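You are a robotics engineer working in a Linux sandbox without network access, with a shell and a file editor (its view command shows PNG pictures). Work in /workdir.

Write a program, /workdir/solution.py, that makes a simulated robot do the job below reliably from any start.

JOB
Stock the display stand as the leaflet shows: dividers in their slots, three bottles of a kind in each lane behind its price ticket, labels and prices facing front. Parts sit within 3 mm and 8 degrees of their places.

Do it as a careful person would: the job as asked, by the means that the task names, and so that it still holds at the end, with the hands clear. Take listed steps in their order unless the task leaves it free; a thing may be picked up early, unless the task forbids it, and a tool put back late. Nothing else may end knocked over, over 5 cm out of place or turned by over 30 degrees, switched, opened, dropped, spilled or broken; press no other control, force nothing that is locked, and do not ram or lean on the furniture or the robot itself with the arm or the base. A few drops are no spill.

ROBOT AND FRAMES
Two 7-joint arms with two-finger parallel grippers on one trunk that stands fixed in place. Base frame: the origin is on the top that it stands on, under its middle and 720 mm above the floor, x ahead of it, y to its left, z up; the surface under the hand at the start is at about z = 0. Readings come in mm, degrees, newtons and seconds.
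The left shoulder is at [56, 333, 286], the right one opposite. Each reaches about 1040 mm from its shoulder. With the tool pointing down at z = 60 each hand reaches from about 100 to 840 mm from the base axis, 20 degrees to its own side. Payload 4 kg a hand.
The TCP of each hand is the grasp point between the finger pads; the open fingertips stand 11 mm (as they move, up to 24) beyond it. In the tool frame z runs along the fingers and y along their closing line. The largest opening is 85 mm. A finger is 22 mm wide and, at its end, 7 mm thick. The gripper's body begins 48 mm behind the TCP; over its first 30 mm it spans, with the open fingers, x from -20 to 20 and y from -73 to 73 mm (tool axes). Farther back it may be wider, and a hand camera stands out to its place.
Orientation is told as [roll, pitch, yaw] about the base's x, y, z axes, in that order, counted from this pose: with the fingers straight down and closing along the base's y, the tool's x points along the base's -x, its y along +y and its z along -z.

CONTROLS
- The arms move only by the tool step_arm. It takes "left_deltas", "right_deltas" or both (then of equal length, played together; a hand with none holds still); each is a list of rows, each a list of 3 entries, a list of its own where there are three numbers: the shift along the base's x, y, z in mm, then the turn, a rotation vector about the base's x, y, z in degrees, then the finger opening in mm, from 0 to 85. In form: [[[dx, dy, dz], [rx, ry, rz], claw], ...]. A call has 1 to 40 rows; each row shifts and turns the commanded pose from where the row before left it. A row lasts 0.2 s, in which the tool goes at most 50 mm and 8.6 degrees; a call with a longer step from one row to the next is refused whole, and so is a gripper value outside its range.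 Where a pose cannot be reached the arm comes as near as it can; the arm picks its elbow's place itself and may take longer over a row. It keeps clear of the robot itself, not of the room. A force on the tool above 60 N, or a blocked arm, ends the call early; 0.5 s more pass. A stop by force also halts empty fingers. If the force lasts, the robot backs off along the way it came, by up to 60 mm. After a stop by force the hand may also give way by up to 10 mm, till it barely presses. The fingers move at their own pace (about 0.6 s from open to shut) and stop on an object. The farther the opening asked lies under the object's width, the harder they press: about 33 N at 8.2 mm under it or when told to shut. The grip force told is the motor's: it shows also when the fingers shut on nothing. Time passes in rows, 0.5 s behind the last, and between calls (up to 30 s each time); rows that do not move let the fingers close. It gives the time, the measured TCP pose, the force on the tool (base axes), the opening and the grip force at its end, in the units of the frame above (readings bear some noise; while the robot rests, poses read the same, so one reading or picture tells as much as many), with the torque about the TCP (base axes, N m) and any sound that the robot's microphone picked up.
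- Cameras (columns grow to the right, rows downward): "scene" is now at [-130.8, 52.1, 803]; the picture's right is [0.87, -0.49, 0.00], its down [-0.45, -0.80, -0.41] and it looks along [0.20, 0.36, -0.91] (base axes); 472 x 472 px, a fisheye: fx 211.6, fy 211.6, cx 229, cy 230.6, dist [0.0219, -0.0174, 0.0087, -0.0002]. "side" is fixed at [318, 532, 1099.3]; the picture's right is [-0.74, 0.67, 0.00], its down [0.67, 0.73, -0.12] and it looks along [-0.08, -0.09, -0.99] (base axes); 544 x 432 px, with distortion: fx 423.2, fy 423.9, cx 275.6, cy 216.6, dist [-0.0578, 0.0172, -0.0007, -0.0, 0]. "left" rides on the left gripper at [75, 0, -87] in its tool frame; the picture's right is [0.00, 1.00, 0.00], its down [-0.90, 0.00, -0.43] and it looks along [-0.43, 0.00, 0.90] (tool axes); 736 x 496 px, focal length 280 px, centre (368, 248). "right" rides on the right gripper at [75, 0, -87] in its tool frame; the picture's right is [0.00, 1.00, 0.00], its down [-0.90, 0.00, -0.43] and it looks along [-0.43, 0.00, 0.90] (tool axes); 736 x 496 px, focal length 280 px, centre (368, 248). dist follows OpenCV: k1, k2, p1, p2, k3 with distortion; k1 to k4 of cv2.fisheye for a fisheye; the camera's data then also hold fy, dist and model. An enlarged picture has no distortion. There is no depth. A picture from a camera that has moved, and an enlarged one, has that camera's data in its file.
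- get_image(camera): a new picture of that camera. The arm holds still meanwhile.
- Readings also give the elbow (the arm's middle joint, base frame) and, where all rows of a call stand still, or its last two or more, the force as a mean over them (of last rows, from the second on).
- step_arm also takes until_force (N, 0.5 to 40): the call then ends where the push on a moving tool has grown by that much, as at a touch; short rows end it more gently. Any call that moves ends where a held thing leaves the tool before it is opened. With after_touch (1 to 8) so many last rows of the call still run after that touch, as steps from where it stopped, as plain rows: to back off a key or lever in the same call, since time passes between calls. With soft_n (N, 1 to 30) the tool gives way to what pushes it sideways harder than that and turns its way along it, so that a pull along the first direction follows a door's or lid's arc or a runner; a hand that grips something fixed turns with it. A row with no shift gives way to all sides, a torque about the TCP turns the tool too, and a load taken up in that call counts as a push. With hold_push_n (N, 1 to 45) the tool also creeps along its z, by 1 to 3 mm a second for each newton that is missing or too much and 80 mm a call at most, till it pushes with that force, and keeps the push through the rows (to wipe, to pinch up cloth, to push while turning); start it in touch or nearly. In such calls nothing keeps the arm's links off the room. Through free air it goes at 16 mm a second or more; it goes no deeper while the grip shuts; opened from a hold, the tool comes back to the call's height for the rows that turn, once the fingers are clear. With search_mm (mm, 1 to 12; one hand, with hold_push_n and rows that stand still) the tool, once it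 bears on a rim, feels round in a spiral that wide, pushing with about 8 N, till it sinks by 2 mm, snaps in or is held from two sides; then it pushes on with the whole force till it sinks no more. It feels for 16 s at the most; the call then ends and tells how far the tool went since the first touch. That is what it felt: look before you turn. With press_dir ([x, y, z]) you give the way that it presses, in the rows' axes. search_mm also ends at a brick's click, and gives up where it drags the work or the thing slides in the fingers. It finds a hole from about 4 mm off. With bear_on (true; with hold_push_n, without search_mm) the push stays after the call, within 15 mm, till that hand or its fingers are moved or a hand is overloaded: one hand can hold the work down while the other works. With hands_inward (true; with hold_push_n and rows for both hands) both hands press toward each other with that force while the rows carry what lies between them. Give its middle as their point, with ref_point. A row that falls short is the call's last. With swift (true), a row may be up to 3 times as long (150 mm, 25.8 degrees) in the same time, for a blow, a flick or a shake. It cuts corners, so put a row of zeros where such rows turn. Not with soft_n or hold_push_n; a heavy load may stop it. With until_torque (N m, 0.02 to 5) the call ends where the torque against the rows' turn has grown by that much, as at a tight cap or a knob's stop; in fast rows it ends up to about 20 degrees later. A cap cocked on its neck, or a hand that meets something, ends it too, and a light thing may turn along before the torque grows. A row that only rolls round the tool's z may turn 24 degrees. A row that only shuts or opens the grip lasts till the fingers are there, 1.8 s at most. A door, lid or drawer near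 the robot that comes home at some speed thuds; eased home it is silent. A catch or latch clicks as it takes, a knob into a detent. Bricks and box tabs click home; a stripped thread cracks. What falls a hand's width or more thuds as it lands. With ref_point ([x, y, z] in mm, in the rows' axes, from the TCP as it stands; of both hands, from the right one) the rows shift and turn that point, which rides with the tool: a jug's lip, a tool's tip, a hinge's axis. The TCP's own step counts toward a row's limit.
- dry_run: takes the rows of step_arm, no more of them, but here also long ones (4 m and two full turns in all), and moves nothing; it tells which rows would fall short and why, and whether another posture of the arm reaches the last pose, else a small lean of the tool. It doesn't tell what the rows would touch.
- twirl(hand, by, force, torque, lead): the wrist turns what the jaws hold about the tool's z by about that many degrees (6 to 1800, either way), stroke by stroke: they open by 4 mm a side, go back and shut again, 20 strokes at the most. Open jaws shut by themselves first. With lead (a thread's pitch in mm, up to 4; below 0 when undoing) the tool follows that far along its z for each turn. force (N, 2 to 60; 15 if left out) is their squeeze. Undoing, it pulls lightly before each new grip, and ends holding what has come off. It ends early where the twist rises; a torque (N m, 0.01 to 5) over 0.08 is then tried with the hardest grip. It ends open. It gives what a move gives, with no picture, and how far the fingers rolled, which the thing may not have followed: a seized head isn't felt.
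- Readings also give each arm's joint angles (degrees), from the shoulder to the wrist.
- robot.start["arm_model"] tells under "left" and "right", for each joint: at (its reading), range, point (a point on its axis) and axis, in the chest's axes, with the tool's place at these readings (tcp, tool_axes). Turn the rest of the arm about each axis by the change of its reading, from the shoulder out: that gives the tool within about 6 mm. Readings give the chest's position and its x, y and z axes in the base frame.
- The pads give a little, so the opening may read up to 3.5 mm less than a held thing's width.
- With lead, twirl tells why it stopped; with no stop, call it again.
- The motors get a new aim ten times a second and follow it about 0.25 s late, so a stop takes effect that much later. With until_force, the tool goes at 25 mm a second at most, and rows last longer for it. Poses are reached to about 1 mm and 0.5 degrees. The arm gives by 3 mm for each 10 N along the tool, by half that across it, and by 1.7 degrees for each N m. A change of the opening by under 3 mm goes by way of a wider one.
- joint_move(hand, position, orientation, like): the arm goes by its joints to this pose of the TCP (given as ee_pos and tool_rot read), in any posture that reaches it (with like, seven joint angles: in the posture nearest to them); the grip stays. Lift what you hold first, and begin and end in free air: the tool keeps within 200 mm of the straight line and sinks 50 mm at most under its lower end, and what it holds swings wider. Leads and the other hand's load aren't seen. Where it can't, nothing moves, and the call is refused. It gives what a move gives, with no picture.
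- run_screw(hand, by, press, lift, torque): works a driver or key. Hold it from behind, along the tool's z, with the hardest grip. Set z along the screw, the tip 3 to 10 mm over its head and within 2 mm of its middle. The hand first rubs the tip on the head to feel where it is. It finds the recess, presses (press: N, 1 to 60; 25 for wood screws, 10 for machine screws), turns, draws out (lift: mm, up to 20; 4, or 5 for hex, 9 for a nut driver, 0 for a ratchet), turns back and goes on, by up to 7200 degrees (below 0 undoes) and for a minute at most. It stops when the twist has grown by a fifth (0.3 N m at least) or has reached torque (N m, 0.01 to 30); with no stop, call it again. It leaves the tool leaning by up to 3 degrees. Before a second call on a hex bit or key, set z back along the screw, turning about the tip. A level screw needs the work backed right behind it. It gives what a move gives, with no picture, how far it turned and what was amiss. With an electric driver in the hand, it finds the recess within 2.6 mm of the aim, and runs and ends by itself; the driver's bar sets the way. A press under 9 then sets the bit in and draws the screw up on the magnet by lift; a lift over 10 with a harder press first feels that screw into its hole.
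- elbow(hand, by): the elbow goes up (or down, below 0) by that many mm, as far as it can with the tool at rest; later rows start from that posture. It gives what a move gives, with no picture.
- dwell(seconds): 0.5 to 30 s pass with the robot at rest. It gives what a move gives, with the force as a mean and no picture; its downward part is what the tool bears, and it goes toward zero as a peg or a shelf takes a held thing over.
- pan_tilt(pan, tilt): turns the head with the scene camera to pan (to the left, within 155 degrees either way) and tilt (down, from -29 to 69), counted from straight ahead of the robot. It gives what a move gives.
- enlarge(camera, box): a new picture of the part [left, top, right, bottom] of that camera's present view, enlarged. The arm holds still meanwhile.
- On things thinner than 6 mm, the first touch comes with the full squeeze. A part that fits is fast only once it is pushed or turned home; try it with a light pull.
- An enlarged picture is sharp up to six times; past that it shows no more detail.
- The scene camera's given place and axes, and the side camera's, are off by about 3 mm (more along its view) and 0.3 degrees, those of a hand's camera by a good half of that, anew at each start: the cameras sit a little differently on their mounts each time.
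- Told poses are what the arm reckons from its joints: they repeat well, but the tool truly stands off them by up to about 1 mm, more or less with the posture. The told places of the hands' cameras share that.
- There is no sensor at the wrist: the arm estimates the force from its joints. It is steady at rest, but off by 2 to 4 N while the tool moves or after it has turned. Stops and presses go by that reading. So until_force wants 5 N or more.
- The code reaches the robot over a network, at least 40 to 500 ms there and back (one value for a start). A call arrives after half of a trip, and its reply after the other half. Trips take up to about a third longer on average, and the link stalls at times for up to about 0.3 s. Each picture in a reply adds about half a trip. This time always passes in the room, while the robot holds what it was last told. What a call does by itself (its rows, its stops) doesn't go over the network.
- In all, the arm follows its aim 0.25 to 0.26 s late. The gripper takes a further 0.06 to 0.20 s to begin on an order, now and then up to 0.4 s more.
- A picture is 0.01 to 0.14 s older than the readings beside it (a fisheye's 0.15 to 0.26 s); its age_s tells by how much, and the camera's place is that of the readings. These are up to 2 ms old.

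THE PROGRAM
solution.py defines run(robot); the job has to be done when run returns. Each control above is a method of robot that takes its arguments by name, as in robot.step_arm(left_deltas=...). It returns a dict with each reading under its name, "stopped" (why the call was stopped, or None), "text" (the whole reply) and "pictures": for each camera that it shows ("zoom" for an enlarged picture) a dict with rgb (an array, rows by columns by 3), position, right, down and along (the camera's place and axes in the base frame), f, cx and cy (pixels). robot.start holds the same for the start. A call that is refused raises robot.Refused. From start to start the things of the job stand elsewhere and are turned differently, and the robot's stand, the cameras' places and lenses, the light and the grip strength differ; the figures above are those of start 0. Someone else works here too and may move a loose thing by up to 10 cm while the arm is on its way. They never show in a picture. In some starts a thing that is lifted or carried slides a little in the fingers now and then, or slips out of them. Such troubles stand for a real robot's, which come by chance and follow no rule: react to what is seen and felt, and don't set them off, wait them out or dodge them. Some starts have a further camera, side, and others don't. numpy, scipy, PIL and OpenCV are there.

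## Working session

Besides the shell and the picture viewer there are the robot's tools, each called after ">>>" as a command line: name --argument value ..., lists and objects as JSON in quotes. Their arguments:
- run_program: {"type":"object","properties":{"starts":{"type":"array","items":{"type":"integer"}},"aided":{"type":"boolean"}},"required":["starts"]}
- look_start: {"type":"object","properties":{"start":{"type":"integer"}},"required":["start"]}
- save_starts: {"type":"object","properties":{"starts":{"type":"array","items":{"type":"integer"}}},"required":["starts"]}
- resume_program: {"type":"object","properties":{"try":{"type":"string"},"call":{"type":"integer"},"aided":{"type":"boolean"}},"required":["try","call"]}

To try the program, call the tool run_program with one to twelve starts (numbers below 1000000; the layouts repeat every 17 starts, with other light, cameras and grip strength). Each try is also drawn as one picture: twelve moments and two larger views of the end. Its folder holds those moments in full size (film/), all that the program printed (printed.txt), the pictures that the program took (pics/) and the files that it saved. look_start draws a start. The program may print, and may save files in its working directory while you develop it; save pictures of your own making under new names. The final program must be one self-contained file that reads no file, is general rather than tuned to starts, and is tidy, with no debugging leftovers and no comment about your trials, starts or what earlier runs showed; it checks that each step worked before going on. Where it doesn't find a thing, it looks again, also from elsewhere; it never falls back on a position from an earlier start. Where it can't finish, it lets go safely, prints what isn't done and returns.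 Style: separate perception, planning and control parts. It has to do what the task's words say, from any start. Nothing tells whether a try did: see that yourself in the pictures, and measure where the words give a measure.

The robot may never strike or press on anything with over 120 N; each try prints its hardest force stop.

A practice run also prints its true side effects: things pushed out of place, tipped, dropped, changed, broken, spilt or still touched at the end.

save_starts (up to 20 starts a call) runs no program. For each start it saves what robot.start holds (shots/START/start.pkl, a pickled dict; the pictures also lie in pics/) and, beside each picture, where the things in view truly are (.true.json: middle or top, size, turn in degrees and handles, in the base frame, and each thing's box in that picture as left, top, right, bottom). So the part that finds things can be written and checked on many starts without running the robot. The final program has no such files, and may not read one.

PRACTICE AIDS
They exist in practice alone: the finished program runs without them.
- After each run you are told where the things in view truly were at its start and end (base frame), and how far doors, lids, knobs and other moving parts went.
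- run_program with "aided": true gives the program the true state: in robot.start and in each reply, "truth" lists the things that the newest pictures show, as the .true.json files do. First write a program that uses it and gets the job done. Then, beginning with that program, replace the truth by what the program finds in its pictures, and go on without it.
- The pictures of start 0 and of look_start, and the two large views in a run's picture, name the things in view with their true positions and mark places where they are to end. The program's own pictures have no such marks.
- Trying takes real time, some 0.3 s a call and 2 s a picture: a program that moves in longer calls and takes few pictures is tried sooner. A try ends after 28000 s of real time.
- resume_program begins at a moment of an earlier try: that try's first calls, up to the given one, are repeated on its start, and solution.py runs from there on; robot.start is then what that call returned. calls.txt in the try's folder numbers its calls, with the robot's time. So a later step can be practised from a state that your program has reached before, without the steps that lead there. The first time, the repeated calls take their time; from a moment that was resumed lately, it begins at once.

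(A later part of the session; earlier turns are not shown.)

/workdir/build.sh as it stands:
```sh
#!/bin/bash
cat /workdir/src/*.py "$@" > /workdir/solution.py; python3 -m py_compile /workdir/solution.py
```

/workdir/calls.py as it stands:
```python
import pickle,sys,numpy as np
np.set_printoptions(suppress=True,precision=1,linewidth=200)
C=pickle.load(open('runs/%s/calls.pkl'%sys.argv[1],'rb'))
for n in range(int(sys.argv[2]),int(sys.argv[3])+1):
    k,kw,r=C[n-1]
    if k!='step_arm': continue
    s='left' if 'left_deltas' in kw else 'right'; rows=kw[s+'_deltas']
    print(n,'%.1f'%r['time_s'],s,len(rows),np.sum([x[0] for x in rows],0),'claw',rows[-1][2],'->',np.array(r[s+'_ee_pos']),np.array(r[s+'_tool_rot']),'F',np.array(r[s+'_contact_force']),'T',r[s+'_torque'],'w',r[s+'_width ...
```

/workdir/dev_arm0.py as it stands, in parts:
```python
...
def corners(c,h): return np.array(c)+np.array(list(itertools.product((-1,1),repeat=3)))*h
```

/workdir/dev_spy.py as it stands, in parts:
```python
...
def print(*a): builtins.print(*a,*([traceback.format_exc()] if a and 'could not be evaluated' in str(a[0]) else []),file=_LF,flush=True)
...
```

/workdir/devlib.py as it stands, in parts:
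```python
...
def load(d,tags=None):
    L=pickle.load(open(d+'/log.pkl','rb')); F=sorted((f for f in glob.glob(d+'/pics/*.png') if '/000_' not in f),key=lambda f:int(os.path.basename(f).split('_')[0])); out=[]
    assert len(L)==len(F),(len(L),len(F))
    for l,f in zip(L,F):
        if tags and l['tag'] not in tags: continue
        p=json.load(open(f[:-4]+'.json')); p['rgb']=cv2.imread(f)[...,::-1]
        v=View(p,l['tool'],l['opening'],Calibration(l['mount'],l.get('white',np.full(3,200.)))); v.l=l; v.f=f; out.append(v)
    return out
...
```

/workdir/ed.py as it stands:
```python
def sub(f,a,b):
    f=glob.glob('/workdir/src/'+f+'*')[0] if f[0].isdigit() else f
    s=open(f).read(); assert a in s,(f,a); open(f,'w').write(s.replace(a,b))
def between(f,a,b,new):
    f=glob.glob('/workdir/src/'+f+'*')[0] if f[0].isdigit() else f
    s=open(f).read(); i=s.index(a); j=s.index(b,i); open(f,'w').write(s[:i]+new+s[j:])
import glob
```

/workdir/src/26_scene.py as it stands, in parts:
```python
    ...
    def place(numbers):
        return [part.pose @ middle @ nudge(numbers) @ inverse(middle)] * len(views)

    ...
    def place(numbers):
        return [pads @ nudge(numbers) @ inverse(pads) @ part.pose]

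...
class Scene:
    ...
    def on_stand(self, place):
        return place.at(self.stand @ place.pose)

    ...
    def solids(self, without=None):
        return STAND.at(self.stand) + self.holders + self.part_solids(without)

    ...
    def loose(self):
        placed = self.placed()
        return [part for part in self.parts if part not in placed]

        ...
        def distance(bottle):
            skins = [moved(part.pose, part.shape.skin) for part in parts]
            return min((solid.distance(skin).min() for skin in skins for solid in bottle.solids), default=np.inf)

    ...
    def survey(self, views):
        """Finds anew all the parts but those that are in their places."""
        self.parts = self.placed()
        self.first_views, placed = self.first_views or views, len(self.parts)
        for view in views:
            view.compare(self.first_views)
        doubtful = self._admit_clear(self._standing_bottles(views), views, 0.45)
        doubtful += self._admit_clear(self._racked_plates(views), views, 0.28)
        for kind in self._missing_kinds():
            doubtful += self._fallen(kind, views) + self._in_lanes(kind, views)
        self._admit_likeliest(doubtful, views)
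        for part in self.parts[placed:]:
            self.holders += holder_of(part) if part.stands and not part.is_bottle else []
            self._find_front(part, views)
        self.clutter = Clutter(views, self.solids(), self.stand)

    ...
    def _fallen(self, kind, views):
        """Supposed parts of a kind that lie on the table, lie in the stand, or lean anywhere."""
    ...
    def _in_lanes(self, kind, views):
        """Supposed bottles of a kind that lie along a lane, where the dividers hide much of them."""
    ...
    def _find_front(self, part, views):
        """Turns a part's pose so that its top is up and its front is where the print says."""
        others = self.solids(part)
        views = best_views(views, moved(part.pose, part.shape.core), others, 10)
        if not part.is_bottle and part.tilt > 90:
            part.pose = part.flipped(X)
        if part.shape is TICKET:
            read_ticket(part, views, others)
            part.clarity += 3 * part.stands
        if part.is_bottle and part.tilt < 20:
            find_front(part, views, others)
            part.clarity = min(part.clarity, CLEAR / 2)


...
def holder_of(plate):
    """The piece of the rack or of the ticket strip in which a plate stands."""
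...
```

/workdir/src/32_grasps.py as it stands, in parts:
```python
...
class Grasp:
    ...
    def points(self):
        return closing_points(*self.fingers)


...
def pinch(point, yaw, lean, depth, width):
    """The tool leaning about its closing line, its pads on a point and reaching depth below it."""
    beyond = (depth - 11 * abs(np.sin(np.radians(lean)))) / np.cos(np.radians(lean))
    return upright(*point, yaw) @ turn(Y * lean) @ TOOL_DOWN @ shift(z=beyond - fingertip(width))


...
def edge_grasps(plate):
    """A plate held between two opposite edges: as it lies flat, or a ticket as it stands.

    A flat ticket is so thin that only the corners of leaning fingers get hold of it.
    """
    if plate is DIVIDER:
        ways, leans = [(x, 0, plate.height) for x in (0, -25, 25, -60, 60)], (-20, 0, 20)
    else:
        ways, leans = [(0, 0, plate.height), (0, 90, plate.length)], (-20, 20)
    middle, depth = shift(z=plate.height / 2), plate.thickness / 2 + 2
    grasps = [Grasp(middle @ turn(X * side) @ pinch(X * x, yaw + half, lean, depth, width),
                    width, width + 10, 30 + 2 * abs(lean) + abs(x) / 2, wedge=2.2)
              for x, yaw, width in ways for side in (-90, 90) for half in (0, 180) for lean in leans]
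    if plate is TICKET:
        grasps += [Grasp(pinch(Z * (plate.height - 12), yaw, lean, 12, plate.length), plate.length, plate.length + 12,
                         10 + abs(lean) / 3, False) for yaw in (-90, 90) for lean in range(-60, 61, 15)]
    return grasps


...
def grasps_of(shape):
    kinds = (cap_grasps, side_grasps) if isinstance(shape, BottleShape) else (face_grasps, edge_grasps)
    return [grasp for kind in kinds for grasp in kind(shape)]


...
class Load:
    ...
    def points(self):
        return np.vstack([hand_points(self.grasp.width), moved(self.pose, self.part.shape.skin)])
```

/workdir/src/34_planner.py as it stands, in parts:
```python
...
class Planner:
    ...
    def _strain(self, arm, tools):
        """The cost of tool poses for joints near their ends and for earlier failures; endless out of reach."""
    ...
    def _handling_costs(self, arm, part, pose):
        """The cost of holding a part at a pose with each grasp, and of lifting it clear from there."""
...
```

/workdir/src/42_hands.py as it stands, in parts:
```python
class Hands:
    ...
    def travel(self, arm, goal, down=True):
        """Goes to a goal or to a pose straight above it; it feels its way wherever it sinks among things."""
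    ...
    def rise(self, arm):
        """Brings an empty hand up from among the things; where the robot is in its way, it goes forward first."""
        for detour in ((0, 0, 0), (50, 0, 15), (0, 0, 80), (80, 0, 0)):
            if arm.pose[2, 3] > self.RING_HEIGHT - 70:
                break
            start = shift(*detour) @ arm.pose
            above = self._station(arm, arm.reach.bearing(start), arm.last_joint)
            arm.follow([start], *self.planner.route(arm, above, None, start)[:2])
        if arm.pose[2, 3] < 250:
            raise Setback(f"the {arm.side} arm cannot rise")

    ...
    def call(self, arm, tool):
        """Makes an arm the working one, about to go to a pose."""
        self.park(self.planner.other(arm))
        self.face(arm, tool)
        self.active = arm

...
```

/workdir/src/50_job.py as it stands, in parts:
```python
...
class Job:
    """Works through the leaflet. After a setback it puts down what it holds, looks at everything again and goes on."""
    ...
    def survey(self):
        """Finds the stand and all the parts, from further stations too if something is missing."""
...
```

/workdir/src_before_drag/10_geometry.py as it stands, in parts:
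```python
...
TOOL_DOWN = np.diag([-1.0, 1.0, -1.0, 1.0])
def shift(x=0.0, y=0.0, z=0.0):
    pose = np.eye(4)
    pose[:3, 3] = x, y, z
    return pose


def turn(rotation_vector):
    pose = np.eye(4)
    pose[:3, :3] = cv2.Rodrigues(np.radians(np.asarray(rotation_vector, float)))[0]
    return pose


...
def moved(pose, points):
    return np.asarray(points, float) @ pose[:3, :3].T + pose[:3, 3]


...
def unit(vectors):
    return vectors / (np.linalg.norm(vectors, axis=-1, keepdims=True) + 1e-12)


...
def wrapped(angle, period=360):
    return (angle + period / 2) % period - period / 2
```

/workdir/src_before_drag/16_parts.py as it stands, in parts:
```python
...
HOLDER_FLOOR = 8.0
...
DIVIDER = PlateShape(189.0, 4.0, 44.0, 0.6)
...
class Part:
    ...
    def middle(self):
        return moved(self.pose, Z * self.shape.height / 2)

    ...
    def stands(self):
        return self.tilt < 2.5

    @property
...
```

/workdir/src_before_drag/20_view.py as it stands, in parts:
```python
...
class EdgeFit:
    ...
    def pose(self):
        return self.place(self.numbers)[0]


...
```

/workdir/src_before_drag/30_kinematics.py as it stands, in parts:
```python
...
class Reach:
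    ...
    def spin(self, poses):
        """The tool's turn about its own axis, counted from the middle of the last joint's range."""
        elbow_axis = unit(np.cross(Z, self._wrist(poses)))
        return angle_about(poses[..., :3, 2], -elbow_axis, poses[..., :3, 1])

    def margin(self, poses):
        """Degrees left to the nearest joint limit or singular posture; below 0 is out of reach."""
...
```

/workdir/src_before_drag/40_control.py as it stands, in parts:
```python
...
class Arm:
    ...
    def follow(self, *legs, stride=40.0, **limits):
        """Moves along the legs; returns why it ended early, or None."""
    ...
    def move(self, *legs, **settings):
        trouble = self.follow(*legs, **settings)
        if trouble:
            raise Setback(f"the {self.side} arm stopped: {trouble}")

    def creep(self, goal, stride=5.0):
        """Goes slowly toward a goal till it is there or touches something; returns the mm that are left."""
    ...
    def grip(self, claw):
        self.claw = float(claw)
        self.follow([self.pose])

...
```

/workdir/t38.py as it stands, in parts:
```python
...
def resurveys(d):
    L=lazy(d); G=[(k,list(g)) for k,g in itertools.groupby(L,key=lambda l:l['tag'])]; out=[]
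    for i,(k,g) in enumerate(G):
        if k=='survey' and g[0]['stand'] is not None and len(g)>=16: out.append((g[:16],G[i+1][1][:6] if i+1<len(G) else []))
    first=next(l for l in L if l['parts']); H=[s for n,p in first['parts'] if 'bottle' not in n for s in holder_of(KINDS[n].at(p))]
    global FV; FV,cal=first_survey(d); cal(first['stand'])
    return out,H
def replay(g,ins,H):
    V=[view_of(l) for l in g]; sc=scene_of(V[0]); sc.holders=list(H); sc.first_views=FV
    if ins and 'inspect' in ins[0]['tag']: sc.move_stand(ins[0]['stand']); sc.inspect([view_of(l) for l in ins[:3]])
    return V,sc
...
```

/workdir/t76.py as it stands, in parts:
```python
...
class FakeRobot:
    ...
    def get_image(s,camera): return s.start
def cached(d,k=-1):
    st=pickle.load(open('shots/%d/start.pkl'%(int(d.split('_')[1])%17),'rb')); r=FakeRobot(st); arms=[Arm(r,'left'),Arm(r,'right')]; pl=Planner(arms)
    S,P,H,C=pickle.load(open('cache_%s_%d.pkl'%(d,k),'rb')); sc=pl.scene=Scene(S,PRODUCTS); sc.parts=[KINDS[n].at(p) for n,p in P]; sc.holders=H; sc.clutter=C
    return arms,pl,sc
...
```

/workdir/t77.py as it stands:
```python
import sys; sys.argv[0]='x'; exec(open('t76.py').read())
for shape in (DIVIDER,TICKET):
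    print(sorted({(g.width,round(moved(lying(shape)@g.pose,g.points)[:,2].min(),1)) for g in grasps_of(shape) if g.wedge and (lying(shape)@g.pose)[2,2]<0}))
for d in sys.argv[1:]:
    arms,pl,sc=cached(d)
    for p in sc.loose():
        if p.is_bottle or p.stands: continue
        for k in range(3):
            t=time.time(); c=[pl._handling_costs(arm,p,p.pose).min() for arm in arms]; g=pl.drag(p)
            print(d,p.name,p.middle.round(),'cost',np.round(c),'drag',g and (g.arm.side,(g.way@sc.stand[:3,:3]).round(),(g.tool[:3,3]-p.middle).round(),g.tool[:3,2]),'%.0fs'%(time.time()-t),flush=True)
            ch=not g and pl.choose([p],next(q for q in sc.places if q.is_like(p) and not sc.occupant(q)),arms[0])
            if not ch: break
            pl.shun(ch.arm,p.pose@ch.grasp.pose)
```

```bash
cd /workdir && python3 calls.py 038_start340 360 370; python3 - <<'E'
import pickle
C=pickle.load(open('runs/038_start340/calls.pkl','rb'))
for n in range(361,371):
    k,kw,r=C[n-1]
    if k=='step_arm': print(n,r['right_joint angles'],r['right_elbow'],[l for l in r['text'].split('\n') if 'reach' in l][:1])
import pickle
s=pickle.load(open('shots/0/start.pkl','rb')); print(s['arm_model']['right']['range'])
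E
cat src/30_kinematics.py | head -72
```

```text
360 721.3 right 2 [-1.  11.4 -9.8] claw 68.0 -> [442.8 237.1  54.9] [-12.4  -0.2  12.4] F [0.4 0.5 1.4] T [-0.07, 0.1, 0.24] w 68.4 
361 723.3 right 7 [  1.1  -5.9 -30. ] claw 68.0 -> [444.5 231.   24.2] [-12.2   0.5  12.4] F [-0.5 -0.4 -0.1] T [0.02, -0.09, -0.06] w 68.4 
362 725.3 right 1 [0. 0. 0.] claw 0.0 -> [449.9 231.5  41.4] [-12.   -0.5  13.1] F [ -2.  -12.2  21.4] T [0.14, -0.15, 0.58] w 16.4 
363 727.8 right 1 [0. 0. 0.] claw 17.599999999999998 -> [450.5 233.5  52.8] [-11.3  -0.9  14.3] F [-0.1  0.1 -1.7] T [-0.11, -0.12, -0.21] w 17.9 
364 729.0 right 1 [0. 0. 0.] claw 20.7 -> [450.4 233.6  52.8] [-11.3  -0.9  14.3] F [-0.5  0.1 -1.8] T [-0.12, -0.18, -0.14] w 20.8 
365 730.2 right 1 [0. 0. 0.] claw 54.0 -> [450.4 233.5  52.8] [-11.3  -0.9  14.3] F [-0.5  0.4 -1.6] T [-0.12, -0.21, -0.14] w 54.1 
366 731.5 right 4 [-2.8  8.4 44.1] claw 54.0 -> [441.3 237.6  60.4] [-12.    0.3  12.3] F [ 0.1  0.5 -1.2] T [-0.01, -0.09, -0.16] w 54.1 
367 732.9 right 13 [-169.2 -205.1  319.6] claw 54.0 -> [440.5 236.5  83.9] [-11.8   0.1  12.3] F [-0.1  0.  -1.9] T [-0.05, -0.09, -0.14] w 54.1 
368 734.2 right 14 [-148.1 -216.7  296.1] claw 54.0 -> [448.1 234.5  86.6] [-11.5  -0.4  12.4] F [-0.7  0.5 -1.4] T [-0.18, -0.14, -0.15] w 54.1 
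369 735.3 right 12 [-172.8 -203.9  293.4] claw 54.0 -> [447.  233.5 106.5] [-11.3  -0.5  12.4] F [ 0.5  0.7 -0.8] T [-0.13, 0.03, -0.2] w 54.1 
370 736.5 right 14 [-140.4 -223.5  273.5] claw 54.0 -> [451.2 232.  106.3] [-11.2  -0.6  12.5] F [ 0.3  1.5 -1.6] T [-0.23, -0.02, -0.2] w 54.1 
361 [57.2, 81.5, -19.4, 13.8, 26.8, 95.0, 130.7] [290.0, 16.1, 350.1] []
362 [57.0, 79.7, -19.2, 15.0, 27.2, 94.8, 131.2] [289.9, 14.0, 363.1] []
363 [56.7, 78.0, -19.2, 16.8, 27.1, 94.0, 132.0] [290.0, 10.9, 375.1] []
364 [56.7, 78.0, -19.2, 16.8, 27.1, 94.0, 132.0] [290.0, 10.9, 375.1] []
365 [56.7, 78.0, -19.2, 16.8, 27.1, 94.0, 132.0] [290.0, 10.9, 375.1] []
366 [59.4, 83.5, -18.6, 1.8, 26.5, 103.7, 133.7] [278.0, 27.0, 335.0] ['right hand out of reach, approached as far as the arm can: row 4 (row 4: joint 4 at its end (1 is at the shoulder); short by 9.0 mm and 0.0 degrees)']
367 [59.4, 81.7, -17.9, 1.7, 26.0, 105.4, 134.0] [276.9, 24.8, 348.1] ['right hand out of reach, approached as far as the arm can: row 2 (row 2: joint 4 at its end (1 is at the shoulder); short by 10.0 mm and 0.0 degrees)']
368 [58.6, 80.6, -17.8, 3.7, 25.9, 104.0, 134.0] [280.8, 20.9, 356.1] ['right hand out of reach, approached as far as the arm can: row 1 (row 1: joint 4 at its end (1 is at the shoulder); short by 19.0 mm and 0.0 degrees)']
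369 [58.9, 79.6, -16.2, 2.2, 24.5, 106.1, 134.7] [279.0, 20.8, 363.1] ['right hand out of reach, approached as far as the arm can: row 1 (row 1: joint 4 at its end (1 is at the shoulder); short by 20.0 mm and 0.0 degrees)']
370 [58.6, 80.1, -16.1, 1.2, 24.5, 106.4, 135.3] [280.2, 21.0, 360.0] ['right hand out of reach, approached as far as the arm can: row 1 (row 1: joint 4 at its end (1 is at the shoulder); short by 36.0 mm and 0.0 degrees)']
[[-175.0, 175.0], [-126.0, 126.0], [-175.0, 175.0], [2.0, 145.0], [-175.0, 175.0], [-117.0, 117.0], [-175.0, 175.0]]
# ======================================================================================
# Planning: reach, clearance and the choice of grasps and views
# ======================================================================================

class Reach:
    """What one arm can reach with its elbow up, and paths that swing round its base."""

    UPPER_ARM, FOREARM, HAND = 420.8, 314.3, 309.5

    def __init__(self, shoulder):
        self.shoulder = np.asarray(shoulder, float)

    def _wrist(self, poses):
        return poses[..., :3, 3] - self.HAND * poses[..., :3, 2] - self.shoulder

    def bearing(self, pose):
        return heading(self._wrist(pose))

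    def spin(self, poses):
        """The tool's turn about its own axis, counted from the middle of the last joint's range."""
        elbow_axis = unit(np.cross(Z, self._wrist(poses)))
        return angle_about(poses[..., :3, 2], -elbow_axis, poses[..., :3, 1])

    def margin(self, poses):
        """Degrees left to the nearest joint limit or singular posture; below 0 is out of reach."""
        wrist, tool = self._wrist(poses), poses[..., :3, 2]
        span = np.linalg.norm(wrist, axis=-1)
        upper, fore = self.UPPER_ARM, self.FOREARM
        elbow_bend = np.degrees(np.arccos(np.clip((span**2 - upper**2 - fore**2) / (2 * upper * fore), -1, 1)))
        dip = np.arccos(np.clip((span**2 + fore**2 - upper**2) / (2 * span * fore), -1, 1))[..., None]
        elbow_axis = unit(np.cross(Z, wrist))
        forearm = unit(wrist) * np.cos(dip) + np.cross(elbow_axis, unit(wrist)) * np.sin(dip)
        wrist_axis = unit(np.cross(forearm, tool))
        wrist_bend = angle_between(forearm, tool)
        forearm_roll = angle_about(forearm, elbow_axis, wrist_axis)
        spin = self.spin(poses)
        last_joint = spin - angle_about(tool, elbow_axis, wrist_axis)
        radius = np.linalg.norm(wrist[..., :2], axis=-1)
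        return np.min([elbow_bend - 20, 141 - elbow_bend, wrist_bend - 18, 112 - wrist_bend,
                       75 - abs(forearm_roll), 160 - abs(spin), 160 - abs(last_joint), (radius - 170) / 4], axis=0)

    def _coordinates(self, pose):
        wrist = self._wrist(pose)
        lean = turn(-Z * heading(wrist))[:3, :3] @ pose[:3, 2]
        return np.array([heading(wrist), np.hypot(*wrist[:2]), pose[2, 3], self.spin(pose), *lean])

    def _pose(self, coordinates):
        bearing, radius, height, spin = coordinates[:4]
        tool = unit(coordinates[4:])
        across = unit(-Y + tool * tool[1])
        pose = shift(radius + self.HAND * tool[0], self.HAND * tool[1], height)
        pose[:3, :3] = np.column_stack([np.cross(across, tool), across, tool])
        return upright(*self.shoulder[:2], 0, bearing) @ pose @ turn(Z * spin)

    def swing(self, start, goal, last_joint=None):
        """Poses from start to goal that cut across where they can, but go round the arm's base
        and keep the last joint in its range."""
        first, last = self._coordinates(start), self._coordinates(goal)
        if last_joint is not None:
            first[3] = last_joint + wrapped(first[3] - last_joint)
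        shares = np.linspace(0, 1, 2 + int(np.linalg.norm((last - first) * [0.8, 0.1, 0.1, 0.2, 12, 12, 12])))
        path = first + np.outer(shares, last - first)
        sweep = np.radians(np.clip(abs(last[0] - first[0]), 1, 170))
        chord = np.sin(sweep) / (np.sin(sweep * (1 - shares)) / first[1] + np.sin(sweep * shares) / last[1])
        path[:, 1] = np.maximum(chord, np.minimum(path[:, 1], 300))
        return np.array([self._pose(coordinates) for coordinates in path])

    def station(self, bearing, radius, height, spin):
        """A pose with the tool pointing down, given by its bearing and distance from the arm's base."""
        return self._pose(np.array([bearing, radius, height, spin, 0, 0, -1.0]))
```

```bash
cd /workdir && python3 - <<'E'
exec(open('ed.py').read())
sub('42','''        """Brings an empty hand up from among the things; where the robot is in its way, it goes forward first."""
        for detour in ((0, 0, 0), (50, 0, 15), (0, 0, 80), (80, 0, 0)):
''','''        """Brings an empty hand up from among the things; by a detour if the robot is in the way or the arm stretched."""
        away = (arm.pose[:3, 3] - arm.reach.shoulder) * [1, 1, 0]
        aside = X if np.linalg.norm(away) < 500 else unit(Z / 2 - unit(away))
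        for detour in (0 * Z, 50 * aside + 15 * Z, 80 * Z, 80 * aside):
''')
E
cat t53.py; (python3 t53.py 038_340 > o1.txt 2>&1 & python3 t53.py 038_347:-1 > o2.txt 2>&1; wait); cat o1.txt o2.txt | cut -c1-200; ls -t cache_* | head
```

```text
# verbose replay of re-surveys for plates
import sys; sys.argv[0]='x'; exec(open('t38.py').read())
_c=Scene._likelihood; R=[]; IMS=[]
def c(s,p,v):
    m=p.middle; r=_c(s,p,v)
    if v is not s.first_views: R.append((r,p,m))
    return r
Scene._likelihood=c
for a in sys.argv[1:]:
    d,*ks=a.split(':'); out,H=resurveys('runs/'+d.replace('_','_start'))
    for k in map(int,ks) if ks else range(len(out)):
        t=time.time(); R.clear(); V,sc=replay(*out[k],H); T={}
        if os.environ.get('I'): V+=[view_of(l) for l in out[k][1][:3] if 'inspect' in l['tag']]
        sc.survey(V)
        for v in V:
            for x in v.l['truth'] or []: T[x['name'],tuple(np.round(np.array(x['centre'])/20))]=x
        print(d,k,'%.0fs'%(time.time()-t),'missing',[n for n,p in KINDS.items() if sc.missing(p)],'TRUE',[(x['name'][:12],x['centre'],x['tilt']) for x in T.values() if x['tilt']>4])
        n=0
        for r,p,m in sorted(R,key=lambda x:-x[0]):
            x=min(T.values(),key=lambda x:np.linalg.norm(x['centre']-p.middle)); e=p.middle-x['centre']
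            if p.tilt<1 and x['tilt']<4 and (np.linalg.norm(e)<4 or p.name=='lutein bottle'): continue
            n+=1
            if n<=int(os.environ.get('N',3)) or p in sc.parts: print('  ','*' if p in sc.parts else ' ','%.2f'%r,p.name,p.middle.round(),e.round(1),'%.0f/%.0f'%(p.tilt,x['tilt']),flush=True)
        if os.environ.get('D'):
            for p in [p for p in sc.loose() if p.tilt>1]:
                for v in best_views(V,moved(p.pose,p.shape.core),sc.solids(p)):
                    c0=(v.project(p.middle)+.5)*3; s=3*(p.shape.length*.5+40)*v.focal/np.linalg.norm(v.eye-p.middle)
                    IMS.append(cv2.resize(cv2.getRectSubPix(draw(v,[(p.shape,p.pose)],3),(int(2*s),int(2*s)),tuple(map(float,c0))),(260,260),interpolation=cv2.INTER_CUBIC))
if IMS: sheet(IMS,5)
038_340 0 50s missing [] TRUE [('lane divider', [316.0, 381.0, 48.0], 90)]
   * 0.48 divider [317. 381.  47.] [ 0.7  0.2 -0.5] 88/90
     0.48 divider [317. 381.  48.] [0.6 0.4 0. ] 90/90
     0.48 divider [317. 381.  48.] [0.6 0.4 0.1] 90/90
038_340 1 34s missing [] TRUE [('lane divider', [417.0, 224.0, 13.0], 120), ('lane divider', [367.0, 150.0, 30.0], 8)]
   * 0.46 divider [417. 223.  15.] [ 0.3 -0.9  2.2] 57/120
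     0.46 divider [417. 223.  15.] [ 0.3 -0.9  2.2] 57/120
     0.31 divider [419. 221.   6.] [ 2.4 -2.8 -7. ] 99/120
038_340 2 37s missing [] TRUE [('lane divider', [417.0, 222.0, 9.0], 110)]
   * 0.45 divider [418. 222.  12.] [ 0.5 -0.   2.9] 67/110
     0.44 divider [418. 222.  12.] [ 0.6 -0.1  2.6] 67/110
     0.43 divider [418. 222.   9.] [1.1 0.  0.4] 106/110
038_347 -1 47s missing [] TRUE [('price ticket', [320.0, 369.0, 15.0], 90)]
   * 0.51 iron ticket [319. 369.  15.] [-0.6  0.   0.1] 90/90
     0.51 iron ticket [320. 369.  15.] [-0.5 -0.2  0.1] 90/90
     0.46 iron ticket [322. 372.  15.] [1.8 2.8 0.1] 90/90
cache_030_332_-1.pkl
cache_030_329_-1.pkl
cache_030_330_-1.pkl
cache_030_328_-1.pkl
```

```bash
cd /workdir && grep -l "cache_" t*.py; cat > mkcache.py <<'E'
import sys; sys.argv[0]='x'; exec(open('t38.py').read())
for a in sys.argv[1:]:
    d,k=a.split(':'); out,H=resurveys('runs/'+d.replace('_','_start')); V,sc=replay(*out[int(k)],H); sc.survey(V)
    pickle.dump((sc.stand,[(p.name,p.pose) for p in sc.parts],sc.holders,sc.clutter),open('cache_%s_-1.pkl'%d,'wb'))
E
(python3 mkcache.py 038_340:2 & python3 mkcache.py 038_347:-1; wait); python3 t76.py 038_340 038_347 | cut -c1-200
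```

```text
t75.py
t76.py
038_340 [('iron ticket', [170.0, 0.0, 29.0], 0), ('fish oil ticket', [146.0, 84.0, 29.0], 0), ('lutein ticket', [120.0, 168.0, 29.0], 0), ('divider', [418.0, 222.0, 12.0], 67)]
038_347 [('fish oil ticket', [123.0, 139.0, 29.0], 0), ('lutein ticket', [95.0, 222.0, 29.0], 0), ('iron ticket', [319.0, 369.0, 15.0], 90)]
    [14. 14.  0.] [inf inf]
    [10. 17.  0.] [inf inf]
    [ 5. 19.  0.] [inf inf]
    [ 0. 20.  0.] [inf inf]
    [ 9. 34.  0.] [inf inf]
    [ 0. 35.  0.] [inf inf]
    [14. 53.  0.] [inf inf]
    [ 0. 55.  0.] [inf inf]
    [ 0. 80.  0.] [inf inf]
```

View /workdir/v/a.png

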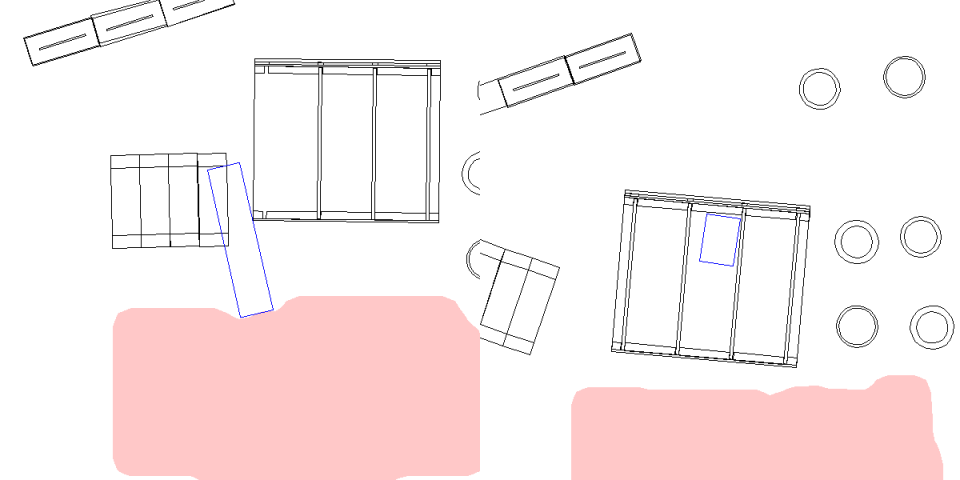

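```bash
cd /workdir && cat > dev_x.py <<'E'

def run(robot):
    job=Job(robot); H=job.hands; arm=job.arms[1]
    def where():
        T=robot.get_image(camera='right')['truth']; return min((t for t in T if 'ticket' in t['name']),key=lambda t:np.linalg.norm(t['centre']-arm.pose[:3,3]))
    t=max((t for t in robot.start['truth'] if 'ticket' in t['name']),key=lambda t:t['centre'][1])
    tool=max((pinch((*t['centre'][:2],41),t['yaw']+h,0,9,2.2) for h in (0,180)),key=arm.reach.margin)
    H.call(arm,tool); arm.claw=25.0; H.travel(arm,shift(z=150)@tool); arm.move([shift(z=30)@tool]); arm.creep(tool); arm.grip(0); arm.move([shift(z=150)@tool])
    yaw0=max(range(0,360,90),key=lambda y:arm.reach.margin(pinch((361,45,14),y,0,3,60))-abs(arm.reach.spin(pinch((361,45,14),y,0,3,60)))/10)
    tool=shift(361,45,46)@turn(Z*(yaw0+90))@turn(X*30)@TOOL_DOWN
    H.travel(arm,shift(z=130)@tool); arm.creep(tool); arm.grip(85); arm.move([shift(z=100)@tool])
    for rep in range(3):
      for lean in (4,-4,8,-8,12,-12,16,-16):
        t=where(); yaw=yaw0+wrapped(t['yaw']-90-yaw0,180)
        tool=pinch((*t['centre'][:2],15.1),yaw,lean,3.1,60)
        arm.claw=72.0; arm.follow([shift(z=15)@tool]); arm.creep(tool); z=arm.pose[2,3]-tool[2,3]
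        arm.grip(0); w=arm.opening; arm.follow([shift(z=30)@arm.pose],stride=10); w2=arm.opening; q=where(); h=q['centre'][2]
        print(lean,'z %.1f'%z,w,w2,'lifted' if h>25 else 'FAIL',q['tilt'],t['centre'],t['yaw'],t['tilt'])
        if h>25: arm.creep(shift(361-t['centre'][0],45-t['centre'][1],1.5)@tool)
        arm.grip(72)
E
./build.sh dev_x.py
```

```text
(no output)
```

>>> run_program --starts '[341]' --aided true

```text
start 341: the program ran to its end; ended at 260 s after 199 calls; force stops 0; side effects: none; picture: runs/039_start341/film.png
truly, at the start (base frame, mm): display stand middle [361.0, 45.0, 37.0], turned -91.0 degrees; lane divider middle [390.0, -130.0, 30.0], turned -71.0 degrees; lane divider middle [402.0, -164.0, 30.0], turned -71.0 degrees; lane divider middle [414.0, -198.0, 30.0], turned -71.0 degrees; lane divider middle [426.0, -232.0, 30.0], turned -71.0 degrees; price ticket middle [190.0, -219.0, 29.0], turned -63.0 degrees; price ticket middle [111.0, -62.0, 29.0], turned -63.0 degrees; price ticket middle [151.0, -140.0, 29.0], turned -63.0 degrees; sealed lutein bottle middle [221.0, 279.0, 51.0], turned -33.0 degrees; sealed iron bottle middle [125.0, 204.0, 57.0], turned -162.0 degrees; sealed fish oil bottle middle [200.0, 442.0, 47.0], turned -102.0 degrees; sealed fish oil bottle middle [323.0, 234.0, 47.0], turned -120.0 degrees; sealed lutein bottle middle [317.0, 347.0, 51.0], turned -24.0 degrees; sealed iron bottle middle [326.0, 460.0, 57.0], turned -101.0 degrees; sealed iron bottle middle [422.0, 234.0, 57.0], turned -45.0 degrees; sealed fish oil bottle middle [402.0, 322.0, 47.0], turned -170.0 degrees
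truly, at the end (base frame, mm): display stand middle [361.0, 45.0, 37.0], turned -91.0 degrees; lane divider middle [390.0, -130.0, 30.0], turned -71.0 degrees; lane divider middle [402.0, -164.0, 30.0], turned -71.0 degrees; lane divider middle [414.0, -198.0, 30.0], turned -71.0 degrees; lane divider middle [426.0, -232.0, 30.0], turned -71.0 degrees; price ticket middle [190.0, -219.0, 29.0], turned -63.0 degrees; price ticket middle [362.0, 44.0, 15.0], turned 5.0 degrees; price ticket middle [151.0, -140.0, 29.0], turned -63.0 degrees; sealed lutein bottle middle [221.0, 279.0, 51.0], turned -33.0 degrees; sealed iron bottle middle [125.0, 204.0, 57.0], turned -162.0 degrees; sealed fish oil bottle middle [200.0, 442.0, 47.0], turned -102.0 degrees; sealed fish oil bottle middle [323.0, 234.0, 47.0], turned -120.0 degrees; sealed lutein bottle middle [317.0, 347.0, 51.0], turned -24.0 degrees; sealed iron bottle middle [326.0, 460.0, 57.0], turned -101.0 degrees; sealed iron bottle middle [422.0, 234.0, 57.0], turned -45.0 degrees; sealed fish oil bottle middle [402.0, 322.0, 47.0], turned -170.0 degrees
4 z -0.1 0.0 0.0 FAIL 90 [360.0, 49.0, 15.0] 0.0 90
-4 z -0.6 0.0 0.0 FAIL 90 [360.0, 50.0, 15.0] 1.0 90
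8 z -0.3 60.0 60.0 lifted 90 [361.0, 48.0, 15.0] 0.0 90
-8 z -0.2 60.0 60.0 lifted 90 [360.0, 45.0, 15.0] 1.0 90
12 z 0.3 60.0 60.0 lifted 90 [361.0, 44.0, 15.0] 1.0 90
-12 z -0.1 60.0 60.0 lifted 90 [361.0, 46.0, 15.0] 1.0 90
16 z -0.5 60.0 60.0 lifted 90 [362.0, 45.0, 15.0] 0.0 90
-16 z -0.1 60.0 60.0 lifted 90 [361.0, 45.0, 15.0] 1.0 90
4 z -1.0 0.0 0.0 FAIL 90 [362.0, 45.0, 15.0] 1.0 90
-4 z -0.2 0.0 0.0 FAIL 90 [366.0, 44.0, 15.0] 1.0 90
8 z -0.8 60.0 60.0 lifted 90 [372.0, 42.0, 15.0] 1.0 90
-8 z -0.5 60.0 60.0 lifted 90 [361.0, 46.0, 15.0] 2.0 90
12 z -0.3 60.0 60.0 lifted 90 [362.0, 43.0, 15.0] 2.0 90
-12 z -1.0 60.0 60.0 lifted 90 [361.0, 46.0, 15.0] 3.0 90
16 z 0.1 60.0 60.0 lifted 90 [361.0, 43.0, 15.0] 3.0 90
-16 z -0.1 60.0 60.0 lifted 90 [361.0, 44.0, 15.0] 2.0 90
4 z -0.3 0.0 0.0 FAIL 90 [361.0, 44.0, 15.0] 3.0 90
-4 z -0.6 4.8 0.0 FAIL 90 [370.0, 45.0, 15.0] 4.0 90
8 z -0.3 60.0 60.0 lifted 90 [373.0, 44.0, 15.0] 4.0 90
-8 z 0.6 60.0 60.0 lifted 90 [362.0, 47.0, 15.0] 4.0 90
12 z 0.5 60.0 60.0 lifted 90 [361.0, 44.0, 15.0] 5.0 90
-12 z -0.5 60.0 60.0 lifted 90 [361.0, 44.0, 15.0] 4.0 90
16 z -0.0 60.0 60.0 lifted 90 [362.0, 45.0, 15.0] 5.0 90
-16 z -0.4 60.0 60.0 lifted 90 [360.0, 46.0, 15.0] 5.0 90
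```

```bash
cd /workdir && python3 - <<'E'
exec(open('ed.py').read())
sub('32','''    A flat ticket is so thin that only the corners of leaning fingers get hold of it.
    """
    if plate is DIVIDER:
        ways, leans = [(x, 0, plate.height) for x in (0, -25, 25, -60, 60)], (-20, 0, 20)
    else:
        ways, leans = [(0, 0, plate.height), (0, 90, plate.length)], (-20, 20)
''','''    Upright fingers may ride over a flat plate, so they lean and take it with their corners.
    """
    ways = ([(x, 0, plate.height) for x in (0, -25, 25, -60, 60)] if plate is DIVIDER
            else [(0, 0, plate.height), (0, 90, plate.length)])
''')
sub('32','for lean in leans]','for lean in (-20, -10, 10, 20)]')
E
cat > t83.py <<'E'
import sys; sys.argv[0]='x'; exec(open('t76.py').read())
for d in sys.argv[1:]:
  arms,pl,sc=cached(d)
  for p in sc.loose():
    if p.is_bottle or p.stands: continue
    print(d,p.name,p.pose.round(2),moved(p.pose,p.shape.corners)[:,2].round())
    G=grasps_of(p.shape); C=[pl._handling_costs(a,p,p.pose) for a in arms]; R=[]
    for i,g in enumerate(G):
        T=p.pose@g.pose
        if T[2,2]<-0.4:
            S=sc.solids(p); pts=moved(T,g.points); D=np.array([s.distance(pts) for s in S]); k=np.unravel_index(D.argmin(),D.shape)
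            R.append((min(D.min(),pts[:,2].min()),i,g.width,g.pose[:3,3].round(),D.min().round(1),S[k[0]].middle.round(),g.points[k[1]].round(),'low',pts[:,2].min().round(1),np.round([pl._strain(a,T[None])[0] for a in arms]),np.round([c[i] for c in C])))
    for r in sorted(R,key=lambda r:-r[0])[:12]: print(*r[1:])
E
python3 t83.py 038_340; python3 t77.py 038_347 038_340 030_330 030_332
```

```text
038_340 divider [[  0.98  -0.06   0.21 412.87]
 [  0.22   0.39  -0.89 241.64]
 [ -0.03   0.92   0.39   3.31]
 [  0.     0.     0.     1.  ]] [ 4.  8. 25. 25. 22. 21. -1.  2. 19. 19. 17. 16.]
146 44.0 [ 3. 20. 22.] -0.9 [394. 354.  44.] [ 18.  58. -30.] low -2.0 [inf inf] [inf inf]
149 44.0 [ 3. 20. 22.] -0.9 [394. 354.  44.] [-18. -58. -30.] low -2.0 [ 0. inf] [inf inf]
177 44.0 [22. 20. 22.] -1.1 [394. 354.  44.] [ 14.  66. -78.] low -2.1 [inf inf] [inf inf]
182 44.0 [22. 20. 22.] -1.1 [394. 354.  44.] [-14. -66. -78.] low -2.1 [inf inf] [inf inf]
148 44.0 [ 7. 20. 22.] 1.2 [417. 189.  12.] [-0. 22. 17.] low -2.2 [ 0. inf] [inf inf]
147 44.0 [ 7. 20. 22.] 1.2 [417. 189.  12.] [  0. -22.  17.] low -2.2 [inf inf] [inf inf]
176 44.0 [18. 20. 22.] -0.8 [394. 354.  44.] [ 18.  16. -57.] low -2.3 [inf  4.] [inf inf]
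183 44.0 [18. 20. 22.] -0.8 [394. 354.  44.] [-18. -16. -57.] low -2.3 [inf  4.] [inf inf]
145 44.0 [-3. 20. 22.] -2.7 [387. 286.  26.] [ 14.  43. -20.] low -1.4 [inf 36.] [inf inf]
150 44.0 [-3. 20. 22.] -2.7 [387. 286.  26.] [-14. -43. -20.] low -1.4 [inf 36.] [inf inf]
178 44.0 [28. 20. 22.] 11.4 [417. 189.  12.] [ 11. -22.  17.] low -2.8 [inf inf] [inf inf]
181 44.0 [28. 20. 22.] 11.4 [417. 189.  12.] [-11.  22.  17.] low -2.8 [ 0. inf] [inf inf]
[(44.0, np.float64(1.7)), (44.0, np.float64(1.9))]
[(42.0, np.float64(1.6)), (42.0, np.float64(1.8)), (60.0, np.float64(2.5)), (60.0, np.float64(2.8))]
038_347 iron ticket [319. 369.  15.] cost [inf inf] drag ('right', array([ 0., 35.,  0.]), array([-10.,   6.,  28.]), array([ 0.39,  0.15, -0.91])) 4s
038_340 divider [418. 222.  12.] cost [inf inf] drag None 2s
030_330 iron ticket [293. 300.  28.] cost [20. 13.] drag None 0s
030_330 iron ticket [293. 300.  28.] cost [20. 39.] drag None 0s
030_330 iron ticket [293. 300.  28.] cost [20. 39.] drag None 0s
030_332 divider [ 302. -136.    2.] cost [inf inf] drag ('left', array([-0., 80.,  0.]), array([ 0.,  0., 26.]), array([ 0.,  0., -1.])) 5s
```

```bash
cd /workdir && grep -n "\.stands" src/*.py | cut -c1-170; python3 - <<'E'
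exec(open('ed.py').read())
sub('16','''        return self.tilt < 2.5
''','''        return min(self.tilt, 180 - self.tilt) < 2.5

    @property
    def is_racked(self):
        return self.stands and not self.is_bottle and abs(self.pose[2, 3] - HOLDER_FLOOR) < 3
''')
sub('26','''holder_of(part) if part.stands and not part.is_bottle else []''','''holder_of(part) if part.is_racked else []''')
sub('26','''part.clarity += 3 * part.stands''','''part.clarity += 3 * part.is_racked''')
sub('26','''            doubtful += self._fallen(kind, views) + self._in_lanes(kind, views)
''','''            doubtful += self._fallen(kind, views) + self._in_lanes(kind, views)
        doubtful += [self.on_stand(place) for place in self.places if not place.is_bottle]
''')
E
cat t38.py | head -30; (I=1 python3 t53.py 038_351:0:3 > o1.txt 2>&1 & I=1 python3 t53.py 038_351:4 038_340:1 > o2.txt 2>&1; wait); cat o1.txt o2.txt | cut -c1-200
```

```text
src/26_scene.py:159:    rise, tilt = (0.4, 0.1) if part.stands else (within / 3, 4.5 if part.shape is TICKET else 3.0)
src/26_scene.py:165:    others = [solid for solid in others if part.stands or solid.corners[:, 2].max() > lowest + 5]
src/26_scene.py:220:    part.pose = fit.pose if part.stands else settled(part.at(fit.pose))
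src/26_scene.py:481:            self.holders += holder_of(part) if part.stands and not part.is_bottle else []
src/26_scene.py:489:        may_touch = not part.stands or self.over_stand(part.middle)
src/26_scene.py:501:        if support and not part.stands:
src/26_scene.py:519:        if likelihood and not part.stands:
src/26_scene.py:606:            part.clarity += 3 * part.stands
src/26_scene.py:627:    return paint if plate.stands else (*paint, 0.48 * np.array(paint[-1]) + 0.2)
src/42_hands.py:114:            if (part.clarity > CLEAR or not labelled) and (part.stands or len(views) > 1):
src/42_hands.py:144:        if not measure(part, [arm.look()] + ([] if part.is_bottle and part.stands else views), others, 6):
src/42_hands.py:158:        origin = part.pose if part.stands and part.pose[2, 3] < 20 and not self.scene.over_stand(part.middle) else None
src/42_hands.py:185:        if part.is_bottle and part.stands:
src/50_job.py:201:            if not part.stands or np.linalg.norm(turn_between(part.pose, expected)) > 12:
# replay the re-surveys of runs: t38.py run[:k] ...
exec(open('devlib.py').read())
def resurveys(d):
    L=lazy(d); G=[(k,list(g)) for k,g in itertools.groupby(L,key=lambda l:l['tag'])]; out=[]
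    for i,(k,g) in enumerate(G):
        if k=='survey' and g[0]['stand'] is not None and len(g)>=16: out.append((g[:16],G[i+1][1][:6] if i+1<len(G) else []))
    first=next(l for l in L if l['parts']); H=[s for n,p in first['parts'] if 'bottle' not in n for s in holder_of(KINDS[n].at(p))]
    global FV; FV,cal=first_survey(d); cal(first['stand'])
    return out,H
def replay(g,ins,H):
    V=[view_of(l) for l in g]; sc=scene_of(V[0]); sc.holders=list(H); sc.first_views=FV
    if ins and 'inspect' in ins[0]['tag']: sc.move_stand(ins[0]['stand']); sc.inspect([view_of(l) for l in ins[:3]])
    return V,sc
if sys.argv[0]=='t38.py':
  for a in sys.argv[1:]:
    d,*ks=a.split(':'); out,H=resurveys('runs/'+d.replace('_','_start'))
    for k in map(int,ks) if ks else range(len(out)):
        t=time.time(); V,sc=replay(*out[k],H); sc.survey(V); T={}
        for v in V:
            for x in v.l['truth'] or []: T[x['name'],tuple(np.round(np.array(x['centre'])/20))]=x
        print(d,k,'n',V[0].l['n'],'%.0fs'%(time.time()-t),'missing',[n for n,p in KINDS.items() if sc.missing(p)],'TRUE',[(x['name'][:12],x['centre'],x['tilt']) for x in T.values() if x['tilt']>4])
        for p in sc.loose():
            x=min(T.values(),key=lambda x:np.linalg.norm(x['centre']-p.middle)); e=p.middle-x['centre']
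            if p.tilt>1 or 5<np.linalg.norm(e)<30: print('    ',p.name,p.middle.round(),e.round(1),'%.0f/%.0f'%(p.tilt,x['tilt']))
038_351 0 60s missing [] TRUE []
   * 0.48 divider [338. 216.  38.] [-0.2  0.5 -1.7] 2/2
     0.48 divider [338. 216.  38.] [-0.2  0.5 -1.7] 178/2
     0.39 divider [338. 217.  30.] [ 0.1  2.  -9.8] 0/2
038_351 3 40s missing [] TRUE [('price ticket', [190.0, 364.0, 35.0], 180)]
   * 0.53 lutein ticket [189. 365.  33.] [-1.4  1.5 -2.5] 2/180
     0.50 lutein ticket [191. 366.  35.] [ 0.8  1.7 -0. ] 0/180
     0.18 lutein ticket [206. 369.  66.] [16.5  5.4 31. ] 126/180
038_351 4 42s missing [] TRUE [('price ticket', [190.0, 364.0, 35.0], 180)]
   * 0.47 lutein ticket [188. 364.  27.] [-1.9 -0.3 -7.7] 2/180
     0.40 lutein ticket [189. 364.  32.] [-0.6 -0.2 -3.2] 174/180
     0.40 lutein ticket [191. 363.  35.] [ 1.4 -0.8  0. ] 0/180
038_340 1 52s missing [] TRUE [('lane divider', [417.0, 224.0, 13.0], 120), ('lane divider', [367.0, 150.0, 30.0], 8)]
   * 0.46 divider [417. 223.  15.] [ 0.3 -0.9  2.2] 57/120
     0.46 divider [417. 223.  15.] [ 0.3 -0.9  2.2] 57/120
     0.31 divider [419. 221.   6.] [ 2.4 -2.8 -7. ] 99/120
```

```bash
cd /workdir; ./build.sh && python3 lint.py; python3 t65.py 0 10; cp solution.py final_a.py; wc -l solution.py
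```

```text
2682 lines; 1 >120; 0 >130; max 121
0 7 l20 l20 l20 r0 r0>l120>r20 r10 r0 l0 l0 l0 l0 l15 l15 l15 . l15 | touch 0 15 15 15 15 15 30 15 0
10 10 r10 r10 r20 r20 l30>r120>l0 l0 l20 l0 l0 l0 l0 l0 l0 l0 l15 l15 | touch 0 0 0 0 0 0 0 0 0
2681 solution.py
```

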